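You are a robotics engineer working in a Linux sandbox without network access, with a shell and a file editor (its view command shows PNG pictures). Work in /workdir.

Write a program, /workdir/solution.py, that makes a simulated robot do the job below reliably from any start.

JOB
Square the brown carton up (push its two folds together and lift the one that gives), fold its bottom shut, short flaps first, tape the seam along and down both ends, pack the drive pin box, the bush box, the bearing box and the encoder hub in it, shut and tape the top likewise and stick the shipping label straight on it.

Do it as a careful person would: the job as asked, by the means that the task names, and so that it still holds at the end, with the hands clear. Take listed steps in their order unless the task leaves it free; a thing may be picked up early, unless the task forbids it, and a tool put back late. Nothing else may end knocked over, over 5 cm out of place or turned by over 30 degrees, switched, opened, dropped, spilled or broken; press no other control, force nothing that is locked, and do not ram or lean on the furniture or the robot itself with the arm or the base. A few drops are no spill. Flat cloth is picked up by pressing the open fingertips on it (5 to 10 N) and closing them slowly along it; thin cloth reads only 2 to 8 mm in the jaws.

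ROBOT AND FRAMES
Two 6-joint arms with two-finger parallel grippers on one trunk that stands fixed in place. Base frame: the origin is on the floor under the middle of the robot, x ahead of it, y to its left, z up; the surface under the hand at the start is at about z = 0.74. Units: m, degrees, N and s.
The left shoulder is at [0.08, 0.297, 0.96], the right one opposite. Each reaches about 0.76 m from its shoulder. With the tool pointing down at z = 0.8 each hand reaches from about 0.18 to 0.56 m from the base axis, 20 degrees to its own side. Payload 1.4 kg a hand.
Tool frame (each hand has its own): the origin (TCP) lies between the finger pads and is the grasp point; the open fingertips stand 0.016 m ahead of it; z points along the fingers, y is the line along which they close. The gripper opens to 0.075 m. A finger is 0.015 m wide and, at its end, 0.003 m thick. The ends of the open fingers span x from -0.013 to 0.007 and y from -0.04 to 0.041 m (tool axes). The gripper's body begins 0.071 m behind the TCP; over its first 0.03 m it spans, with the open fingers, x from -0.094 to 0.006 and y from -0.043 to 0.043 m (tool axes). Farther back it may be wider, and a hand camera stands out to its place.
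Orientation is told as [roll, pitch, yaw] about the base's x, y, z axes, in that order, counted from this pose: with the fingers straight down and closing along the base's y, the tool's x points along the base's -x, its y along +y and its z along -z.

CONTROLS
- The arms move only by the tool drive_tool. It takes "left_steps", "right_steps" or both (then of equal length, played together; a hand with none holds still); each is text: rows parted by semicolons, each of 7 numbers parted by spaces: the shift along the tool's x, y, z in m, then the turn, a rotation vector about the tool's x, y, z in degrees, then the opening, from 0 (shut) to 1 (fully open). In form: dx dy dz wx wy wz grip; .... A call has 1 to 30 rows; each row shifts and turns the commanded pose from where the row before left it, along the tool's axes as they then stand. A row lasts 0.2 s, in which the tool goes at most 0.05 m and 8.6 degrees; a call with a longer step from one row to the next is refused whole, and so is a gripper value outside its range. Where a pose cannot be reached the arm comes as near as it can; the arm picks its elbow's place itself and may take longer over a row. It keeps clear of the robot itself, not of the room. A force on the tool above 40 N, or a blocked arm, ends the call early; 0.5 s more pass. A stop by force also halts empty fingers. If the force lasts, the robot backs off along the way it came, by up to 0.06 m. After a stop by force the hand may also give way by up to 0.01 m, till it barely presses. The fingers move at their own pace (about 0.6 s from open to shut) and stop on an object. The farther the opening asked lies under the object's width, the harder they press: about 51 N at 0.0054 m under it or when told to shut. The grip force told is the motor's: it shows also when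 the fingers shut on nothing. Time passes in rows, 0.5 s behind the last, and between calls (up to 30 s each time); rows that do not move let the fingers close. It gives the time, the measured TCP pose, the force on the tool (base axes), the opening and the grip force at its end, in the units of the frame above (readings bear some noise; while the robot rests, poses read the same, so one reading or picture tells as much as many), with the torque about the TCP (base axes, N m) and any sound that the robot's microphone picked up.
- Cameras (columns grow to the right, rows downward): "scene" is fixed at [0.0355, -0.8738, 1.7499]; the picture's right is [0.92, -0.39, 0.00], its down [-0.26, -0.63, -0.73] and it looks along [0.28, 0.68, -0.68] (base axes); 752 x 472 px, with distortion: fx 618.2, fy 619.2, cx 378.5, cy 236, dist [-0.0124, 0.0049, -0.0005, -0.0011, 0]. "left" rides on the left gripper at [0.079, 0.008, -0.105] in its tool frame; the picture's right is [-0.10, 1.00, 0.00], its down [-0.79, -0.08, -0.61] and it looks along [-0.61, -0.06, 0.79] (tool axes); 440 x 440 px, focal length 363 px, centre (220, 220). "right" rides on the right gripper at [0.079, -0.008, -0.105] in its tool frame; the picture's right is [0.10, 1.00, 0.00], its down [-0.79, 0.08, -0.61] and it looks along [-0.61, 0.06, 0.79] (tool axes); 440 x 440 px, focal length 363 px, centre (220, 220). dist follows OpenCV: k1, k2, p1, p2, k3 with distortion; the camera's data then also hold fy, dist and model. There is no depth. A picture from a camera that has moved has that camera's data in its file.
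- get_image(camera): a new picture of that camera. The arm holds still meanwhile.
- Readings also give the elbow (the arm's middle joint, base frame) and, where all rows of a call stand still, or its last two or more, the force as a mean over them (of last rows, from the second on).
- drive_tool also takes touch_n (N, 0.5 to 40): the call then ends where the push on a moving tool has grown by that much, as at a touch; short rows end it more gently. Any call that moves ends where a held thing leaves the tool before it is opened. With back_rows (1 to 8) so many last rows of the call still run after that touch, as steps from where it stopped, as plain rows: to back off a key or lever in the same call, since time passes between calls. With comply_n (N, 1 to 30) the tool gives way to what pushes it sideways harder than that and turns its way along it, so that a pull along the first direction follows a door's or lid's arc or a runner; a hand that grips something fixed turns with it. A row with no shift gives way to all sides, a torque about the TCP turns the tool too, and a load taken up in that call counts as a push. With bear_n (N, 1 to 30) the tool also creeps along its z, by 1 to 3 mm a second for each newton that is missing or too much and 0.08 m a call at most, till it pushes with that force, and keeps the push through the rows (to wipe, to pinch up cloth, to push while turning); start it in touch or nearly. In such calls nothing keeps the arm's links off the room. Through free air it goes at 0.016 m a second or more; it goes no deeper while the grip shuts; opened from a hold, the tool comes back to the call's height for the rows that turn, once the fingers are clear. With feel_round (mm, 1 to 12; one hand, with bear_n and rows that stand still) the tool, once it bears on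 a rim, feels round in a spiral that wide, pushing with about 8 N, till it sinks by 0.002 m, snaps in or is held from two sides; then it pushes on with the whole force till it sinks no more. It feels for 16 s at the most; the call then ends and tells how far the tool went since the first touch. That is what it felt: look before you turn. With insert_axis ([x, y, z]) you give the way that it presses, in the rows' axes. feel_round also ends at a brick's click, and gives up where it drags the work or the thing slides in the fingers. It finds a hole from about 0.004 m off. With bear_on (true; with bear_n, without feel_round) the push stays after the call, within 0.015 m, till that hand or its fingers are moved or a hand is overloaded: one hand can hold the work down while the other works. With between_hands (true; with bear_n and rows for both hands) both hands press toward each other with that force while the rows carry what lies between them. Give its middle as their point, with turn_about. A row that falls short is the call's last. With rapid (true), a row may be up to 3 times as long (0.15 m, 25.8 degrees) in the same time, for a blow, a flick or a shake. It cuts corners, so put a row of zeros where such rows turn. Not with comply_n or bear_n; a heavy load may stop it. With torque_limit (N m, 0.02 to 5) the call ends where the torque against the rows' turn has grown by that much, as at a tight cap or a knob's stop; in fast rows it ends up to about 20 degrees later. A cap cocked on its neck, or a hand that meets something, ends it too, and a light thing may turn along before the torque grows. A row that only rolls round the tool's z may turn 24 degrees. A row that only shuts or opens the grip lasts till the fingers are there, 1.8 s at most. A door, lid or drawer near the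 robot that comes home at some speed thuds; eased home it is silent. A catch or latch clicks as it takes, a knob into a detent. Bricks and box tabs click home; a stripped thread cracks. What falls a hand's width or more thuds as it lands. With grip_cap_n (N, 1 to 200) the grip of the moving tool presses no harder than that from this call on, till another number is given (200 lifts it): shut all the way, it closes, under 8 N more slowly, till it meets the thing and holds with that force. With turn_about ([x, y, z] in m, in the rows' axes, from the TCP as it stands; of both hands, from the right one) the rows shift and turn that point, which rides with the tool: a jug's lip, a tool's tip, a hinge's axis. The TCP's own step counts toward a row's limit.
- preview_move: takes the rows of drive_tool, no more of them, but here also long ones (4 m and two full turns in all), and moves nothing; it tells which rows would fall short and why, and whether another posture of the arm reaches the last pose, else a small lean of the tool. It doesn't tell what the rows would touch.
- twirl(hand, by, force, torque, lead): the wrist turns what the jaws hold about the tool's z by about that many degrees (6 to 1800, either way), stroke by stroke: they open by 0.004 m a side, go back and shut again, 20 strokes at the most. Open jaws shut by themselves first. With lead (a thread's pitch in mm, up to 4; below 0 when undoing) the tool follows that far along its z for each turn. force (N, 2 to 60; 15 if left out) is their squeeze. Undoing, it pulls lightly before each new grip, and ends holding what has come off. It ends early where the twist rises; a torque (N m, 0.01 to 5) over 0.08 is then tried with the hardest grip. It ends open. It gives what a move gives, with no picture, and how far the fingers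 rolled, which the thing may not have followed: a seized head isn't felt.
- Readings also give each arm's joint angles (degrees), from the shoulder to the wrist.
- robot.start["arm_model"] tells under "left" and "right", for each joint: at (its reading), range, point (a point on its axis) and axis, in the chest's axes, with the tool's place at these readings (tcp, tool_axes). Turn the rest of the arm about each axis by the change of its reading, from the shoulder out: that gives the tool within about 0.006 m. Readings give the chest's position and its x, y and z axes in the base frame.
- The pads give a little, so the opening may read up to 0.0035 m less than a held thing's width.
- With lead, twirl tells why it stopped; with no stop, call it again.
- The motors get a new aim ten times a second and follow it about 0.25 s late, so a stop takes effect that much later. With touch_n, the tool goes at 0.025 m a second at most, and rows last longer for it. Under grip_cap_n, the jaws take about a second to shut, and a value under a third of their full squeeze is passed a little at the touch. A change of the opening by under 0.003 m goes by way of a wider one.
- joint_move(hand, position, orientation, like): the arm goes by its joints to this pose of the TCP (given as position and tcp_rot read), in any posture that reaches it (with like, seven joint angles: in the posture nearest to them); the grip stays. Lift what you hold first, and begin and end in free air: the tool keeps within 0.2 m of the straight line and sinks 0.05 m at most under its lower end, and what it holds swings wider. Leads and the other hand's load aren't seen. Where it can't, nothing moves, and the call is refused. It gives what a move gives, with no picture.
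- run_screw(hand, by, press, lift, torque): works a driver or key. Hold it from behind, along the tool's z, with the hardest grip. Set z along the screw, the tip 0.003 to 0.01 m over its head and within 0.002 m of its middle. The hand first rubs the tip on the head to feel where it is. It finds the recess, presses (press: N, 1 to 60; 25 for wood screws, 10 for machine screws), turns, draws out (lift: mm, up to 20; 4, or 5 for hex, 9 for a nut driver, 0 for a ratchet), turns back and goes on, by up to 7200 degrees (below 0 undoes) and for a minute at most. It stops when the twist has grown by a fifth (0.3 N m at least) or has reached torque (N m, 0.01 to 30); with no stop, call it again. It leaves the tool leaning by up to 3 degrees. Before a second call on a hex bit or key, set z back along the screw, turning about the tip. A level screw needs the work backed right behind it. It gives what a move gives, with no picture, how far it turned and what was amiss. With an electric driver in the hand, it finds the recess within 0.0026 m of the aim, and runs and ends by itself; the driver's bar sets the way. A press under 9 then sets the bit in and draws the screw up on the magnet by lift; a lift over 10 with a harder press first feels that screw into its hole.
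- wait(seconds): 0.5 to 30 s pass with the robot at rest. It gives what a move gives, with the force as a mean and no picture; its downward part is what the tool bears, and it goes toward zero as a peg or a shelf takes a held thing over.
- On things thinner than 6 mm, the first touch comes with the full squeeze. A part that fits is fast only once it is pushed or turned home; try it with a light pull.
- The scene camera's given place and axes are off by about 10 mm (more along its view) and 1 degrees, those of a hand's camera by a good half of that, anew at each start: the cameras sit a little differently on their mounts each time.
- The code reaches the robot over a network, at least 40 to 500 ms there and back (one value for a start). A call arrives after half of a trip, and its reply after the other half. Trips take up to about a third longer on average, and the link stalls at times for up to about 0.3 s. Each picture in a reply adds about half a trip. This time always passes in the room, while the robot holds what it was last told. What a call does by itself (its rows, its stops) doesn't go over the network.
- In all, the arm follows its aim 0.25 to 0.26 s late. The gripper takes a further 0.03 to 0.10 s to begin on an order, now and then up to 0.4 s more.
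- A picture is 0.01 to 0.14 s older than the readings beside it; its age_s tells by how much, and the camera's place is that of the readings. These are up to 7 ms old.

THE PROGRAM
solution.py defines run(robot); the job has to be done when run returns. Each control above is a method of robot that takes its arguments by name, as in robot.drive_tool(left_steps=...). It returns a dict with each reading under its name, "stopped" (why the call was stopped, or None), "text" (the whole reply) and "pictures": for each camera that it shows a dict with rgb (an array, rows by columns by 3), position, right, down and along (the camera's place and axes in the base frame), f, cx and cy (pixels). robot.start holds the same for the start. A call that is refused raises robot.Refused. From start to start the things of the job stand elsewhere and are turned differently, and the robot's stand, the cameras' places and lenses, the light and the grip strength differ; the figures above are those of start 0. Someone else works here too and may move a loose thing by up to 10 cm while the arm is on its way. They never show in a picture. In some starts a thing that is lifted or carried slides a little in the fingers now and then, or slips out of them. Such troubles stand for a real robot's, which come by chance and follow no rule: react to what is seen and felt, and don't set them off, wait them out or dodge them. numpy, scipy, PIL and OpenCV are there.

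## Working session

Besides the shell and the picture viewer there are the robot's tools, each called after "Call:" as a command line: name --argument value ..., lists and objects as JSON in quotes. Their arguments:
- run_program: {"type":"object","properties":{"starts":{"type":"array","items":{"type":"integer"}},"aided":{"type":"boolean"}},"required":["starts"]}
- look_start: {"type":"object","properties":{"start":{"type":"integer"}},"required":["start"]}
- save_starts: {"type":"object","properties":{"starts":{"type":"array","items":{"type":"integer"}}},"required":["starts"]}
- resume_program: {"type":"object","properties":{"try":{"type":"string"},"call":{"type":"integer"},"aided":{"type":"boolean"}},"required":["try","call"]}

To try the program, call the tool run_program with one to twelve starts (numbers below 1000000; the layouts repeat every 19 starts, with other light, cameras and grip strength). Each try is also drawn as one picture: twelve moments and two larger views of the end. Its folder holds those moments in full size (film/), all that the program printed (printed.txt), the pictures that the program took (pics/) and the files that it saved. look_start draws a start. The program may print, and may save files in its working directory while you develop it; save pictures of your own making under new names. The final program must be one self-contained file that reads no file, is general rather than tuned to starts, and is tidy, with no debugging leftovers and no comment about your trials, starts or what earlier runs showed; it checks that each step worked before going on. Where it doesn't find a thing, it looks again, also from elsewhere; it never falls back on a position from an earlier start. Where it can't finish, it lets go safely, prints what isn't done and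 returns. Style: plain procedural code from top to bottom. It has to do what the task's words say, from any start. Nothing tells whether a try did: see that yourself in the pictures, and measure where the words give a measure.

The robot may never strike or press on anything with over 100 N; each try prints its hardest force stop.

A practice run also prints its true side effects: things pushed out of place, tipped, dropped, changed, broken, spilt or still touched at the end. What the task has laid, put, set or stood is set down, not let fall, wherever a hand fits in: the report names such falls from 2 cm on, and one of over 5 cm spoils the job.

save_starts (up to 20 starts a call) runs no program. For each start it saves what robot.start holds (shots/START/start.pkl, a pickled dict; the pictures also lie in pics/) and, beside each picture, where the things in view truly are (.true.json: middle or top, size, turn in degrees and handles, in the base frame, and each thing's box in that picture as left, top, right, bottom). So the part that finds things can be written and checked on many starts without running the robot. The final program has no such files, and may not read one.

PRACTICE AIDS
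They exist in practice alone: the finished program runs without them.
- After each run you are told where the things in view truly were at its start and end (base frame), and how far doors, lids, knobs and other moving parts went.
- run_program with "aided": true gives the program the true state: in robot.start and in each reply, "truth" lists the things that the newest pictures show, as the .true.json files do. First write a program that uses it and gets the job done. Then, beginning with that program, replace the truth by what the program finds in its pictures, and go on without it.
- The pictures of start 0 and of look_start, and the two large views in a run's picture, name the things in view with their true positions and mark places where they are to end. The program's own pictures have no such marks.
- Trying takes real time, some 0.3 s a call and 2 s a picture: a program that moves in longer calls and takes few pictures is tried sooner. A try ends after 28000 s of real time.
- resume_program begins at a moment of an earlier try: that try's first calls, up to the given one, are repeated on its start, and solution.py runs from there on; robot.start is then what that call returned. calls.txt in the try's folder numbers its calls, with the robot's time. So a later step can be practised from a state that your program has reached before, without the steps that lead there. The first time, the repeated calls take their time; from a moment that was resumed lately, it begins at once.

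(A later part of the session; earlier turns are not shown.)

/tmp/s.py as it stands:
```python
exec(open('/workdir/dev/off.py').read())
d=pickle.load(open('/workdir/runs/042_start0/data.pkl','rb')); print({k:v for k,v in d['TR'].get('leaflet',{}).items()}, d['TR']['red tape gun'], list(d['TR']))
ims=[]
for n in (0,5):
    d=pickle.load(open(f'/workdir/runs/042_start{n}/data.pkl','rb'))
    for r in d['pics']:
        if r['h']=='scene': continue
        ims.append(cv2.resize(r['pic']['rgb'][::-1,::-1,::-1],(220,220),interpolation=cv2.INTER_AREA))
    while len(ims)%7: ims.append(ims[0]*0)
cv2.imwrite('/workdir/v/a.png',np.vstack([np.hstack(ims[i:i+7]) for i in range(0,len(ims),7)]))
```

View /workdir/v/a.png

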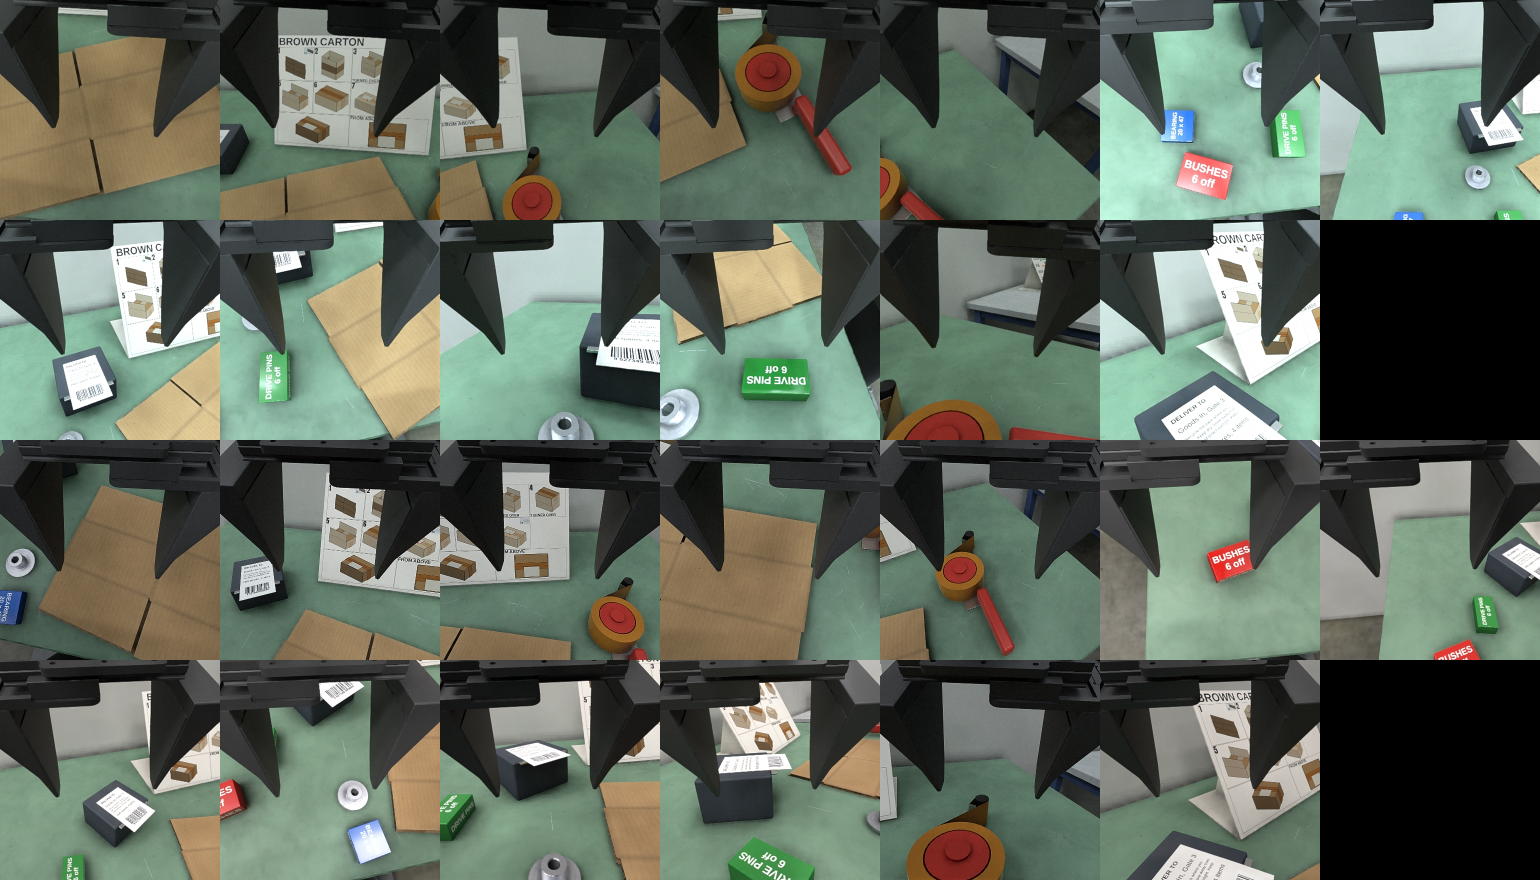

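```bash
cd /workdir; ls; ls dev; cat dev/a_arm.py
```

```text
D
L
M
dev
dry.py
kin.py
mk.sh
mont.py
pics
rect.py
runs
runs_dry
shots
solution.py
start0
v
a_arm.py
b_room.py
cal.pkl
cal.py
cal2.py
cal3.pkl
cam.py
clear.py
col.py
dbg.py
e1.py
e2.py
e3.py
e4.py
e5.py
e6.py
e7.py
e8.py
e9.py
f1.py
f10.py
f11.py
f12.py
f13.py
f2.py
f3.py
f4.py
f5.py
f6.py
f7.py
f8.py
f9.py
g1.py
gun.py
id.py
id2.py
id3.py
id4.py
id5.py
id6.py
id7.py
kin.py
lib0.py
lib1.py
off.py
p1.py
p2.py
p3.py
p3x.py
plot.py
rect.py
s1.py
scan.py
t.py
truth.py
v3.py
view.py
views.pkl
import numpy as np
import cv2
from scipy.spatial.distance import cdist
from scipy.spatial.transform import Rotation

HANDS = ('left', 'right')
X, Y, Z = np.eye(3)
TABLE = 0.74
S = {}


class Failed(Exception):
    pass


# ---------------------------------------------------------------- geometry

def rx(a):
    c, s = np.cos(np.radians(a)), np.sin(np.radians(a))
    return np.array([[1, 0, 0], [0, c, -s], [0, s, c]])


def ry(a):
    c, s = np.cos(np.radians(a)), np.sin(np.radians(a))
    return np.array([[c, 0, s], [0, 1, 0], [-s, 0, c]])


def rz(a):
    c, s = np.cos(np.radians(a)), np.sin(np.radians(a))
    return np.array([[c, -s, 0], [s, c, 0], [0, 0, 1]])


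def vec(*v):
    return np.array(v, float)


def norm(v):
    return float(np.linalg.norm(v))


def unit(v):
    return np.asarray(v, float) / norm(v)


def cross(a, b):
    return np.array([a[1] * b[2] - a[2] * b[1], a[2] * b[0] - a[0] * b[2], a[0] * b[1] - a[1] * b[0]])


def wrap(a, period=360):
    return (a + period / 2) % period - period / 2


def turn(v):
    """Rotation matrix of a rotation vector in degrees."""
    return cv2.Rodrigues(np.radians(np.asarray(v, float)))[0]


def turn_of(R):
    return Rotation.from_matrix(R).as_rotvec(degrees=True)


def frame(z, x=None, y=None):
    z = unit(z)
    if x is None:
        x = cross(y, z)
    x = unit(x - z * np.dot(x, z))
    return np.column_stack([x, cross(z, x), z])


def rpy(roll, pitch, yaw):
    return rz(yaw) @ ry(pitch) @ rx(roll) @ np.diag([-1.0, 1, -1])


def between(a, b, t):
    return a[0] + (b[0] - a[0]) * t, a[1] @ turn(turn_of(a[1].T @ b[1]) * t)


# ---------------------------------------------------------------- arm model
# The left arm is worked out as the mirror image of the right one.

LIMITS = np.array([[-148, 173], [-88, 118], [25, 175], [-88, 88], [2, 178], [-118, 118]], float)
SIDE = {'left': np.diag([1.0, -1, 1]), 'right': np.eye(3)}
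ROOT = vec(0.06, -0.3, 0.96)
FLANGE = np.array([[0, 0, 1.0], [0, 1, 0], [-1, 0, 0]])
# Calibration of the arms: zero errors of the joints, shift and tilt of each arm's foot.
ZERO = {'left': vec(-0.29, 0.25, -0.23, 1.69, -0.45, 0.4), 'right': vec(-0.11, 1.49, 0.31, 1.5, -0.07, -1.04)}
FOOT = {'left': (vec(0.0070, 0.0003, -0.0017), rx(-0.15) @ ry(-0.70)),
        'right': (vec(0.0087, 0.0014, -0.0016), rx(-0.23) @ ry(-2.04))}
FLEX = vec(0, 0.03, 0.02, 0.43, 0.58, 0.61)     # degrees per N m, beyond the motors
PLAY = vec(0, 0.09, 0, 0.12, 0.13, 0.18)        # degrees
SOFT = vec(0.1, 0.1, 0.2, 4.6, 5.7, 5.7)        # degrees per N m, of the servos


def chain(q):
    """Tool pose, and origins and axes of the joints, of the right arm."""
    R1 = rz(q[0])
    p2 = ROOT + 0.02 * R1[:, 0]
    p3 = p2 + R1 @ ry(q[1])[:, 2] * 0.264
    p4 = p3 + R1 @ ry(q[1] + q[2] - 90) @ vec(0.245, 0, 0.06)
    R4 = R1 @ ry(q[1] + q[2] + q[3] - 90)
    p5 = p4 + 0.074 * R4[:, 0]
    R6 = R4 @ rz(90 - q[4]) @ rx(q[5])
    origins = np.array([ROOT, p2, p3, p4, p5, p5])
    axes = np.array([Z, R1[:, 1], R1[:, 1], R1[:, 1], -R4[:, 2], R6[:, 0]])
    return p5 + R6 @ vec(0.1663, 0, -0.044), R6 @ FLANGE, origins, axes


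def solve(p, R):
    """Joint angles of the right arm for a tool pose, or None."""
    w = p - R @ vec(0.044, 0, 0.1663) - ROOT
    q1 = np.degrees(np.arctan2(w[1], w[0]))
    Q = rz(-q1) @ R @ FLANGE.T
    swing = np.degrees(np.arcsin(np.clip(Q[1, 0], -1, 1)))
    pitch = np.arctan2(-Q[2, 0], Q[0, 0])
    rest = rz(-swing) @ ry(-np.degrees(pitch)) @ Q
    r, z = np.hypot(w[0], w[1]) - 0.02 - 0.074 * np.cos(pitch), w[2] + 0.074 * np.sin(pitch)
    upper, fore = 0.264, np.hypot(0.245, 0.06)
    c = (r * r + z * z - upper ** 2 - fore ** 2) / (2 * upper * fore)
    if abs(c) > 1:
        return None
    bend = np.arccos(c)
    q2 = np.degrees(np.arctan2(r, z) - np.arctan2(fore * np.sin(bend), upper + fore * c))
    q3 = np.degrees(bend + np.arctan2(0.06, 0.245))
    return vec(q1, q2, q3, np.degrees(pitch) - q2 - q3 + 90, 90 - swing,
               np.degrees(np.arctan2(rest[2, 1], rest[1, 1])))


def mirror(h, p, R):
    return SIDE[h] @ p, SIDE[h] @ R @ SIDE[h]


def fk(h, q):
    """True tool pose for true joint angles."""
    p, R = chain(q)[:2]
    shift, tilt = FOOT[h]
    return mirror(h, ROOT + shift + tilt @ (p - ROOT), tilt @ R)


def ik(h, p, R):
    p, R = mirror(h, p, R)
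    shift, tilt = FOOT[h]
    return solve(ROOT + tilt.T @ (p - ROOT - shift), tilt.T @ R)


def margin(h, p, R):
    """Degrees that the joints keep from their limits at a pose."""
    q = ik(h, p, R)
    if q is None:
        return -99.0
    q = q - ZERO[h]
    return min((q - LIMITS[:, 0]).min(), (LIMITS[:, 1] - q).min())


def torques(h, q, force=None, at=None):
    """Joint torques from the arm's own weight, and from its load and an outer force at a tool point."""
    p, R, origins, axes = chain(q)

    def of(F, P):
        return (np.cross(P - origins, F) * axes).sum(1)

    masses = ((1.24, origins[1:3].mean(0), 2), (0.85, origins[2:4].mean(0), 3),
              (0.46, origins[4] - 0.055 * axes[4], 4), (0.35, origins[4], 5), (0.6, p + R @ vec(-0.04, 0, -0.1), 6))
    own = sum(of(-9.81 * m * Z, c) * (np.arange(6) < n) for m, c, n in masses)
    weight, centre = S['load'][h]
    load = of(-weight * Z, p + R @ SIDE[h] @ centre)
    return own, load, 0 * load if force is None else of(SIDE[h] @ force, p + R @ SIDE[h] @ at)


def slack(h, torque):
    return ZERO[h] + FLEX * torque + PLAY * np.tanh(torque / 0.05)


def reading(h):
    return np.array(S['reply'][h + '_position'], float), rpy(*S['reply'][h + '_tcp_rot'])


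def joints(h):
    q = solve(*mirror(h, *reading(h)))
    told = np.array(S['reply'][h + '_joint angles'])[[0, 1, 3, 4, 5, 6]]
    return told if q is None or np.abs(q - told).max() > 3 else q


def pose(h):
    """Where the tool truly is."""
    q = joints(h)
    own, load, _ = torques(h, q)
    sent = solve(*mirror(h, *S['sent'][h]))
    if sent is not None:
        give = (q - sent)[3:]
        bent = np.sign(give) * np.maximum(np.abs(give) - 0.5, 0) / SOFT[3:]
        load[3:] = np.where(np.abs(bent - load[3:]) < 0.2, load[3:], bent)
    return fk(h, q + slack(h, own + load))


def point(h, at):
    p, R = pose(h)
    return p + R @ at


def order(h, p, R, push=None, at=None):
    """The command that brings the tool truly to a pose while its point 'at' pushes with a force."""
    q = ik(h, p, R)
    if q is None:
        raise Failed('a pose is out of reach of the %s arm' % h)
    own, load, outer = torques(h, q, None if push is None else -push, at)
    return mirror(h, *chain(q - slack(h, own + load + outer) - SOFT * (load + outer))[:2])


# ---------------------------------------------------------------- moving

def begin(robot):
    S.update(robot=robot, reply=robot.start, room={}, load={h: (0.0, 0 * Z) for h in HANDS},
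             held={h: np.zeros((0, 4)) for h in HANDS})
    S['sent'] = {h: reading(h) for h in HANDS}
    S['goal'] = {h: pose(h) for h in HANDS}
    S['grip'] = {h: min(1.0, gap(h) / 0.075) for h in HANDS}


def gap(h):
    return S['reply'][h + '_finger_gap']


def resync(h):
    """After a stop, give the arm an absolute command again: the pose where it stands."""
    S['sent'][h] = reading(h)
    S['goal'][h] = pose(h)
    r = S['reply']
    try:
        S['reply'] = S['robot'].joint_move(hand=h, position=list(r[h + '_position']), like=list(r[h + '_joint angles']),
                                           orientation=list(r[h + '_tcp_rot']))
    except S['robot'].Refused as e:
        print('refused', e)


def drive(paths, grips=None, step=0.04, swing=7.0, hold=0, **options):
    """Lead the hands through equally many waypoints (p, R) or (p, R, push, at). False if cut short."""
    grips = {h: (grips or {}).get(h, S['grip'][h]) for h in paths}
    last = {h: S['sent'][h] for h in paths}
    rows = {h: [] for h in paths}
    for points in zip(*paths.values()):
        aim = {h: order(h, *w) for h, w in zip(paths, points)}
        n = int(max(max(norm(aim[h][0] - last[h][0]) / step, norm(turn_of(last[h][1].T @ aim[h][1])) / swing)
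                    for h in paths)) + 1
        for h in paths:
            rows[h] += [between(last[h], aim[h], (i + 1) / n) for i in range(n)]
        last = aim
    for h in paths:
        rows[h] += [last[h]] * hold
    for first in range(0, len(rows[h]), 30):
        text = {}
        for h in paths:
            lines = []
            for p, R in rows[h][first:first + 30]:
                p0, R0 = S['sent'][h]
                lines.append('%.6f %.6f %.6f %.4f %.4f %.4f %.4f' % (*(R0.T @ (p - p0)), *turn_of(R0.T @ R), grips[h]))
                S['sent'][h] = p, R
            text[h + '_steps'] = '; '.join(lines)
            S['grip'][h] = grips[h]
        S['reply'] = S['robot'].drive_tool(**text, **options)
        if S['reply']['stopped'] or 'short' in S['reply']['text']:
            print('CUT', S['reply']['stopped'], [l for l in S['reply']['text'].split('\n') if 'short' in l])
            for h in HANDS if S['reply']['stopped'] else paths:
                resync(h)
            return False
    for h in paths:
        S['goal'][h] = paths[h][-1][:2]
    return True


def line(a, b, step=0.04, swing=10):
    n = int(max(norm(b[0] - a[0]) / step, norm(turn_of(a[1].T @ b[1])) / swing)) + 1
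    return [between(a, b, (i + 1) / n) for i in range(n)]


def go(left=None, right=None, grips=None, **options):
    """Straight move of one or both hands."""
    aim = {h: w for h, w in zip(HANDS, (left, right)) if w is not None}
    return drive({h: [w] for h, w in aim.items()}, grips, **options)


def swing_to(aims, grips=None):
    """Move by the joints."""
    start = {h: ik(h, *S['goal'][h]) for h in aims}
    end = {h: ik(h, *aims[h]) for h in aims}
    if any(q is None for q in (*start.values(), *end.values())):
        raise Failed('a pose is out of reach')
    n = int(max(np.abs(end[h] - start[h]).max() for h in aims) / 5) + 1
    return drive({h: [fk(h, start[h] + (end[h] - start[h]) * (i + 1) / n) for i in range(n)] for h in aims},
                 grips, step=0.049, swing=8.5)


def grip(h, opening, **options):
    S['grip'][h] = opening
    S['reply'] = S['robot'].drive_tool(**{h + '_steps': '0 0 0 0 0 0 %.4f' % opening}, **options)


def pause(seconds=0.5):
    S['reply'] = S['robot'].wait(seconds=seconds)
```

```bash
cd /workdir; cat dev/b_room.py; cat dev/dbg.py; cat dev/g1.py; cat mk.sh D L M dev/off.py
```

```text
# ---------------------------------------------------------------- keeping clear
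# Arms and what they hold are sets of balls (x, y, z, radius); the room is a set of boxes (middle, axes, half sizes).

FINGER = np.array([(0.005, 0.003, 0.015), (0.005, 0.006, 0), (0.005, 0.009, -0.015), (0.005, 0.016, -0.03),
                   (0.005, 0.023, -0.045), (0.005, 0.03, -0.06), (-0.01, 0.003, 0.015), (-0.021, 0.005, 0.003),
                   (-0.032, 0.007, -0.01), (-0.044, 0.01, -0.023), (-0.055, 0.013, -0.035), (-0.078, 0.018, -0.052),
                   (-0.1, 0.022, -0.062), (-0.05, 0.03, -0.065)])
PALM = np.array([(x, y, -0.083, 0.013) for x in (-0.088, -0.065, -0.04, -0.01) for y in (-0.033, 0, 0.033)]
                + [(-0.044, 0, z, 0.031) for z in (-0.11, -0.13, -0.15, -0.17, -0.185)]
                + [(x, 0, -0.125, 0.009) for x in (0, 0.02, 0.04, 0.06)] + [(0.086, 0, -0.118, 0.02)])
TRUNK = (vec(0, 0, 0.87), np.eye(3), vec(0.125, 0.4, 0.027))
OTHER = {'left': 'right', 'right': 'left'}


def moved(balls, p, R):
    return np.column_stack([balls[:, :3] @ R.T + p, balls[:, 3]])


def body(h, q, opening):
    """Balls of the hand with its load, and of the arm from the wrist back to the shoulder."""
    jaw = np.vstack([FINGER, FINGER * (1, 0, 1)]) + 0.0375 * opening * Y
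    jaws = np.column_stack([np.vstack([jaw, jaw * (1, -1, 1)]), np.full(2 * len(jaw), 0.001)])
    p, R, (_, p2, p3, p4, p5, _), axes = chain(q)
    elbow = p3 + 0.06 * rz(q[0]) @ ry(q[1] + q[2] - 90)[:, 2]
    arm = [(*(p5 - 0.065 * axes[4]), 0.04), (*((p4 + p5) / 2 - 0.04 * axes[4]), 0.035), (*p4, 0.038), (*p3, 0.05)]
    arm += [(*(p4 + t * (elbow - p4)), 0.035) for t in (0.15, 0.32, 0.49, 0.66, 0.83, 1)]
    arm += [(*(p2 + t * (p3 - p2)), 0.04) for t in (0.8, 0.6, 0.4, 0.2, 0)] + [(*(p2 - 0.04 * Z), 0.045)]
    shift, tilt = FOOT[h]
    foot = SIDE[h] @ (ROOT + shift - tilt @ ROOT), SIDE[h] @ tilt
    tool = foot[0] + foot[1] @ p, foot[1] @ R @ SIDE[h]
    return moved(np.vstack([jaws, PALM, S['held'][h]]), *tool), moved(np.array(arm), *foot)


def box_gap(balls, boxes):
    if not boxes:
        return 1.0
    middle, axes, half = (np.array(part) for part in zip(*boxes))
    d = np.abs((balls[:, :3] - middle[:, None]) @ axes) - half[:, None]
    return (np.linalg.norm(np.maximum(d, 0), axis=2) + np.minimum(d.max(axis=2), 0) - balls[:, 3]).min()


def ball_gap(a, b):
    return (cdist(a[:, :3], b[:, :3]) - a[:, 3:] - b[:, 3]).min()


def obstacles(*but):
    return [box for name, boxes in S['room'].items() if name not in but for box in boxes]


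def other_arm(h):
    o = OTHER[h]
    return np.vstack(body(o, joints(o) + ZERO[o], S['grip'][o]))


def clearance(h, q, opening, boxes, other=None, floor=TABLE):
    hand, arm = body(h, q, opening)
    front = np.vstack([hand, arm[:10]])
    return min(box_gap(front, boxes), box_gap(front[:len(hand) + 3], [TRUNK]), ball_gap(hand, arm[10:]),
               (front[:, 2] - front[:, 3]).min() - floor, 1 if other is None else ball_gap(front, other) - 0.012)


def rating(h, poses, opening, boxes, room=0.012):
    """1 or a little more if the arm has ample room in all these poses, under 0 if it has none."""
    free = min(margin(h, *w[:2]) for w in poses)
    if free < 0:
        return -9.0
    gaps = [clearance(h, ik(h, *w[:2]), opening, boxes, floor=0) for w in poses]
    return min(1, free / 12, min(gaps) / room) + free / 1000


def route(h, goal, opening):
    """Joint angles along a free way to a pose."""
    start, end = ik(h, *S['goal'][h]), ik(h, *goal[:2])
    if end is None:
        raise Failed('a pose is out of reach of the %s arm' % h)
    boxes, other = obstacles(), other_arm(h)
    ends = [clearance(h, q, opening, boxes, other) for q in (start, end)]
    steps = np.arange(1, 24)
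    wanted = np.minimum(0.03, np.minimum(ends[0] + 0.003 * steps, ends[1] + 0.003 * steps[::-1]) - 0.004)

    def judge(vias):
        corners = np.array([start, *vias, end])
        length = np.cumsum([0, *np.abs(np.diff(corners, axis=0)).max(axis=1) + 0.01])
        way = np.column_stack([np.interp(steps / 24 * length[-1], length, joint) for joint in corners.T])
        gaps = np.array([clearance(h, q, opening, boxes, other) for q in way])
        lack = np.maximum(wanted - gaps, 0)
        return lack.sum() + 5e-5 * length[-1], lack.max(), gaps.min(), corners

    chance = np.random.default_rng(0)
    best = judge([start + (end - start) * t for t in (1 / 3, 2 / 3)])
    for attempt in range(400):
        if best[1] < 0.002 + 0.004 * (attempt // 100):
            break
        spread = chance.choice([4, 10, 25])
        vias = best[3][1:3] + spread * (chance.normal(size=(2, 6)) * chance.integers(0, 2, (2, 1)) + chance.normal(size=6) / 2)
        best = min(best, judge(np.clip(vias, LIMITS[:, 0] + 6, LIMITS[:, 1] - 6)), key=lambda b: b[0])
    if best[2] < min(0.004, *ends) - 0.006:
        raise Failed('no free way for the %s arm' % h)
    return [a + (b - a) * t for a, b in zip(best[3], best[3][1:])
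            for t in np.linspace(0, 1, int(np.abs(b - a).max() / 5) + 2)[1:]]


def travel(left=None, right=None, opening=None):
    """Take the hands, one after the other, through free air to these poses."""
    for h, goal in zip(HANDS, (left, right)):
        if goal is not None:
            wide = S['grip'][h] if opening is None else opening
            drive({h: [fk(h, q) for q in route(h, goal, max(wide, S['grip'][h]))]}, {h: wide}, step=0.049, swing=8.5)
import builtins, pickle, threading, os, time
np.set_printoptions(precision=3, suppress=True, linewidth=160)
LOG = open('log.txt', 'w')
def print(*a, **k):
    builtins.print(*a, **k, file=LOG, flush=True)
TR = {}
DRY = 'runs_dry' in os.getcwd()
def tr(r=None):
    T = {t['name'].replace('brown carton ', ''): t for t in (r or S['reply']).get('truth') or []}
    if 'runs_dry' in os.getcwd() and TR: return TR
    TR.update(T); return T
def ang(tag='', r=None):
    T = tr(r)
    f = lambda n: '%.0f' % (T[n]['now'] + 0.0) if n in T else '?'
    s = 'wall %s bot[lrfb] %s top %s' % (f('left wall') if 'left wall' in T else f('right wall'), ','.join(f(w + ' bottom flap') for w in ('left', 'right', 'front', 'back')), ','.join(f(w + ' top flap') for w in ('left', 'right', 'front', 'back')))
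    c = T.get('brown carton')
    print('   ', tag, s, '' if c is None else (c['centre'], c['yaw'], c['tilt']))
def snap(cam):
    r = S['robot'].get_image(camera=cam); tr(r); S['img'] = r
    return r['pictures'][cam]
def scene(tag=''):
    snap('scene'); ang(tag, S['img'])
def show(tag, hands=HANDS):
    r = S['reply']
    for h in hands:
        p, R = pose(h); c = S['goal'][h]
        print(tag, 't%.0f' % r['time_s'], h[0], p.round(3), 'e', np.round((p - c[0]) * 1000).astype(int), np.round(turn_of(R @ c[1].T)).astype(int), 'F', np.round(r[h + '_ft_force']).astype(int), 'g%.3f' % gap(h), np.round(joints(h)).astype(int))
_drive = drive
def drive(paths, *a, **k):
    for h, ps in paths.items():
        m = [margin(h, *p[:2]) for p in ps]
        if min(m) < 3: print('MARGIN', h, ps[int(np.argmin(m))][0], ik(h, *ps[int(np.argmin(m))][:2]))
    if DRY: check_clear(paths, a[0] if a else k.get('grips'))
    ok = _drive(paths, *a, **k)
    ex = [l for l in S['reply']['text'].split('\n') if not l.startswith(('stops so far', 'left_', 'right_', 'chest', 'time_s', 'left joints', 'right joints'))]
    if ex: print('  >> call', S['robot'].n, ' | '.join(ex).replace('out of reach, approached as far as the arm can', 'OOR'))
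    return ok
WATCH = 1300
def _dog():
    t0 = time.time()
    while time.time() - t0 < WATCH:
        threading.Event().wait(2)
    print('WATCHDOG'); os._exit(3)
threading.Thread(target=_dog, daemon=True).start()
import glob
class Counter:
    def __init__(s, robot, n=0): s.r = robot; s.n = n; s.start = robot.start; s.Refused = robot.Refused
    def __getattr__(s, k):
        f = getattr(s.r, k)
        def g(*a, **kw):
            s.n += 1; return f(*a, **kw)
        return g
def checkpoint(name):
    pause(0.5)
    d = {k: v for k, v in S.items() if k not in ('robot', 'reply', 'img')}
    pickle.dump(dict(S=d, TR=TR, n=S['robot'].n, t=S['reply']['time_s'], p=S['reply']['right_position'], name=name), open('ck_%s.pkl' % name, 'wb')); print('CHECKPOINT', name, 'call', S['robot'].n, 't', S['reply']['time_s'])
def dev_begin(robot):
    begin(Counter(robot)); tr()
    if robot.start['time_s'] > 0.01:
        best = None
        for f in glob.glob('../*/ck_*.pkl'):
            d = pickle.load(open(f, 'rb')); e = abs(d['t'] - robot.start['time_s']) + 100 * norm(np.subtract(d['p'], robot.start['right_position']))
            if best is None or (round(e, 2), -os.path.getmtime(f)) < best[0]: best = ((round(e, 2), -os.path.getmtime(f)), d, f)
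        d = best[1]; S.update(d['S']); TR.update(d['TR']); S['robot'].n = d['n']; print('RESUME', best[2], best[0][0], robot.start['time_s']); return d['name']
def check_clear(paths, grips):
    worst = {}
    for k in range(len(list(paths.values())[0])):
        Q = {h: ik(h, *(paths[h][k] if h in paths else S['goal'][h])[:2]) for h in HANDS}
        if any(q is None for q in Q.values()): continue
        B = {h: body(h, Q[h], (grips or {}).get(h, S['grip'][h])) for h in HANDS}; A = {h: np.vstack(B[h]) for h in HANDS}
        g = {'arms': ball_gap(A['left'], A['right']) - 0.012}
        for h in paths:
            hand, arm = B[h]
            g[h + ' self'] = min(box_gap(A[h][:len(hand) + 3], [TRUNK]), ball_gap(hand, arm[10:])) - 0.003
            g[h + ' table'] = (A[h][:, 2] - A[h][:, 3]).min() - TABLE + 0.003
            for n, boxes in S['room'].items(): g[h + ' ' + n] = box_gap(A[h], boxes) + (0.012 if n == 'carton' else -0.003)
        for n, v in g.items():
            if v < worst.get(n, (0,))[0]: worst[n] = (v, k)
    if worst:
        import traceback
        print('HIT', [f.name + ':%d' % f.lineno for f in traceback.extract_stack() if f.name not in ('drive', 'go', 'both', 'check_clear') and 'solution' in f.filename][-1], {n: int(v[0] * 1000) for n, v in worst.items()})
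SURVEY = {'left': [(0.3, 0.3, 0.93, 20, 0), (0.33, 0.3, 1.04, -12, 0), (0.36, 0.12, 1.05, -15, -10), (0.29, 0.08, 0.93, 17, -5)],
          'right': [(0.3, -0.15, 0.93, 20, 5), (0.36, -0.18, 1.05, -15, 5), (0.35, -0.42, 1.05, -15, -10), (0.3, -0.4, 0.93, 20, -5), (0.28, -0.55, 1.02, -5, -35)]}
def run(robot):
    dev_begin(robot); out = []
    def rec(h, tag):
        if DRY: return
        pic = snap(h); out.append(dict(h=h, tag=tag, pic=pic, pose=pose(h) if h in HANDS else None, q={k: joints(k) for k in HANDS}, grip=dict(S['grip'])))
    S['room']['low'] = [(vec(0.45, 0, 0.74), np.eye(3), vec(0.3, 1, 0.085))]
    W = lambda v: (vec(*v[:3]), rpy(0, *v[3:]))
    travel(left=W(SURVEY['left'][0]))
    for h in ('right', 'left'):
        for v in SURVEY[h]:
            travel(**{h: W(v)}); rec(h, 'survey')
        if h == 'right': rec('scene', 'survey')
    S['room'] = {}
    for name, h, z in (('encoder hub', 'left', 0.865), ('drive pin box', 'left', 0.865), ('red tape gun', 'right', 0.9), ('shipping label', 'left', 0.93)):
        if name not in TR: continue
        c = vec(*TR[name]['centre'][:2], z)
        best = max((rating(h, [(c, rpy(0, pi, a))], 1, []) - abs(pi) / 2000, pi, a) for a in range(-90, 91, 30) for pi in (0, -15, -30))
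        if best[0] > 0.2: travel(**{h: (c, rpy(0, *best[1:]))}); rec(h, name)
    pickle.dump(dict(pics=out, TR=TR), open('data.pkl', 'wb'))
#!/bin/bash
cd /workdir; cat "$@" > solution.py; python3 -c "import ast;ast.parse(open('solution.py').read())"
#!/bin/bash
cd /workdir; OMP_NUM_THREADS=1 timeout 300 python3 dry.py "$@"
#!/bin/bash
cd /workdir; R=$(ls -d runs/*/ | tail -1); cut -c1-${1:-230} $R/log.txt; tail -5 $R/printed.txt
#!/bin/bash
# M cols scale sed-range [glob] : montage of last run's pics (scene cropped)
cd /workdir; R=${RUN:-$(ls -d runs/*/ | tail -1)}; python3 - "$1" "$2" $(ls $R/pics/*${4:-}.png | grep -v 000_ | sed -n "$3") <<'P'
import sys,os,cv2,numpy as np
cols=int(sys.argv[1]); sc=float(sys.argv[2]); ims=[]
crop=[int(v) for v in os.environ.get('CROP','170,30,610,470').split(',')]
for f in sys.argv[3:]:
    im=cv2.imread(f)
    if 'scene' in f: im=im[crop[1]:crop[3],crop[0]:crop[2]]
    im=cv2.resize(im,(int(440*sc),int(440*sc)),interpolation=cv2.INTER_CUBIC if sc*440>im.shape[0] else cv2.INTER_AREA); cv2.putText(im,os.path.basename(f)[:5],(2,14),0,0.5,(0,255,255)); ims.append(im)
while len(ims)%cols: ims.append(ims[0]*0)
cv2.imwrite('v/a.png',np.vstack([np.hstack(ims[i:i+cols]) for i in range(0,len(ims),cols)]))
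P
import numpy as np, os, itertools, pickle, glob, time, json
for f in ('a_arm','b_room','truth'): exec(open('/workdir/dev/%s.py'%f).read())
S.update(room={},load={h:(0,Z) for h in HANDS},held={h:np.zeros((0,4)) for h in HANDS})
np.set_printoptions(precision=3, suppress=True, linewidth=170)
```

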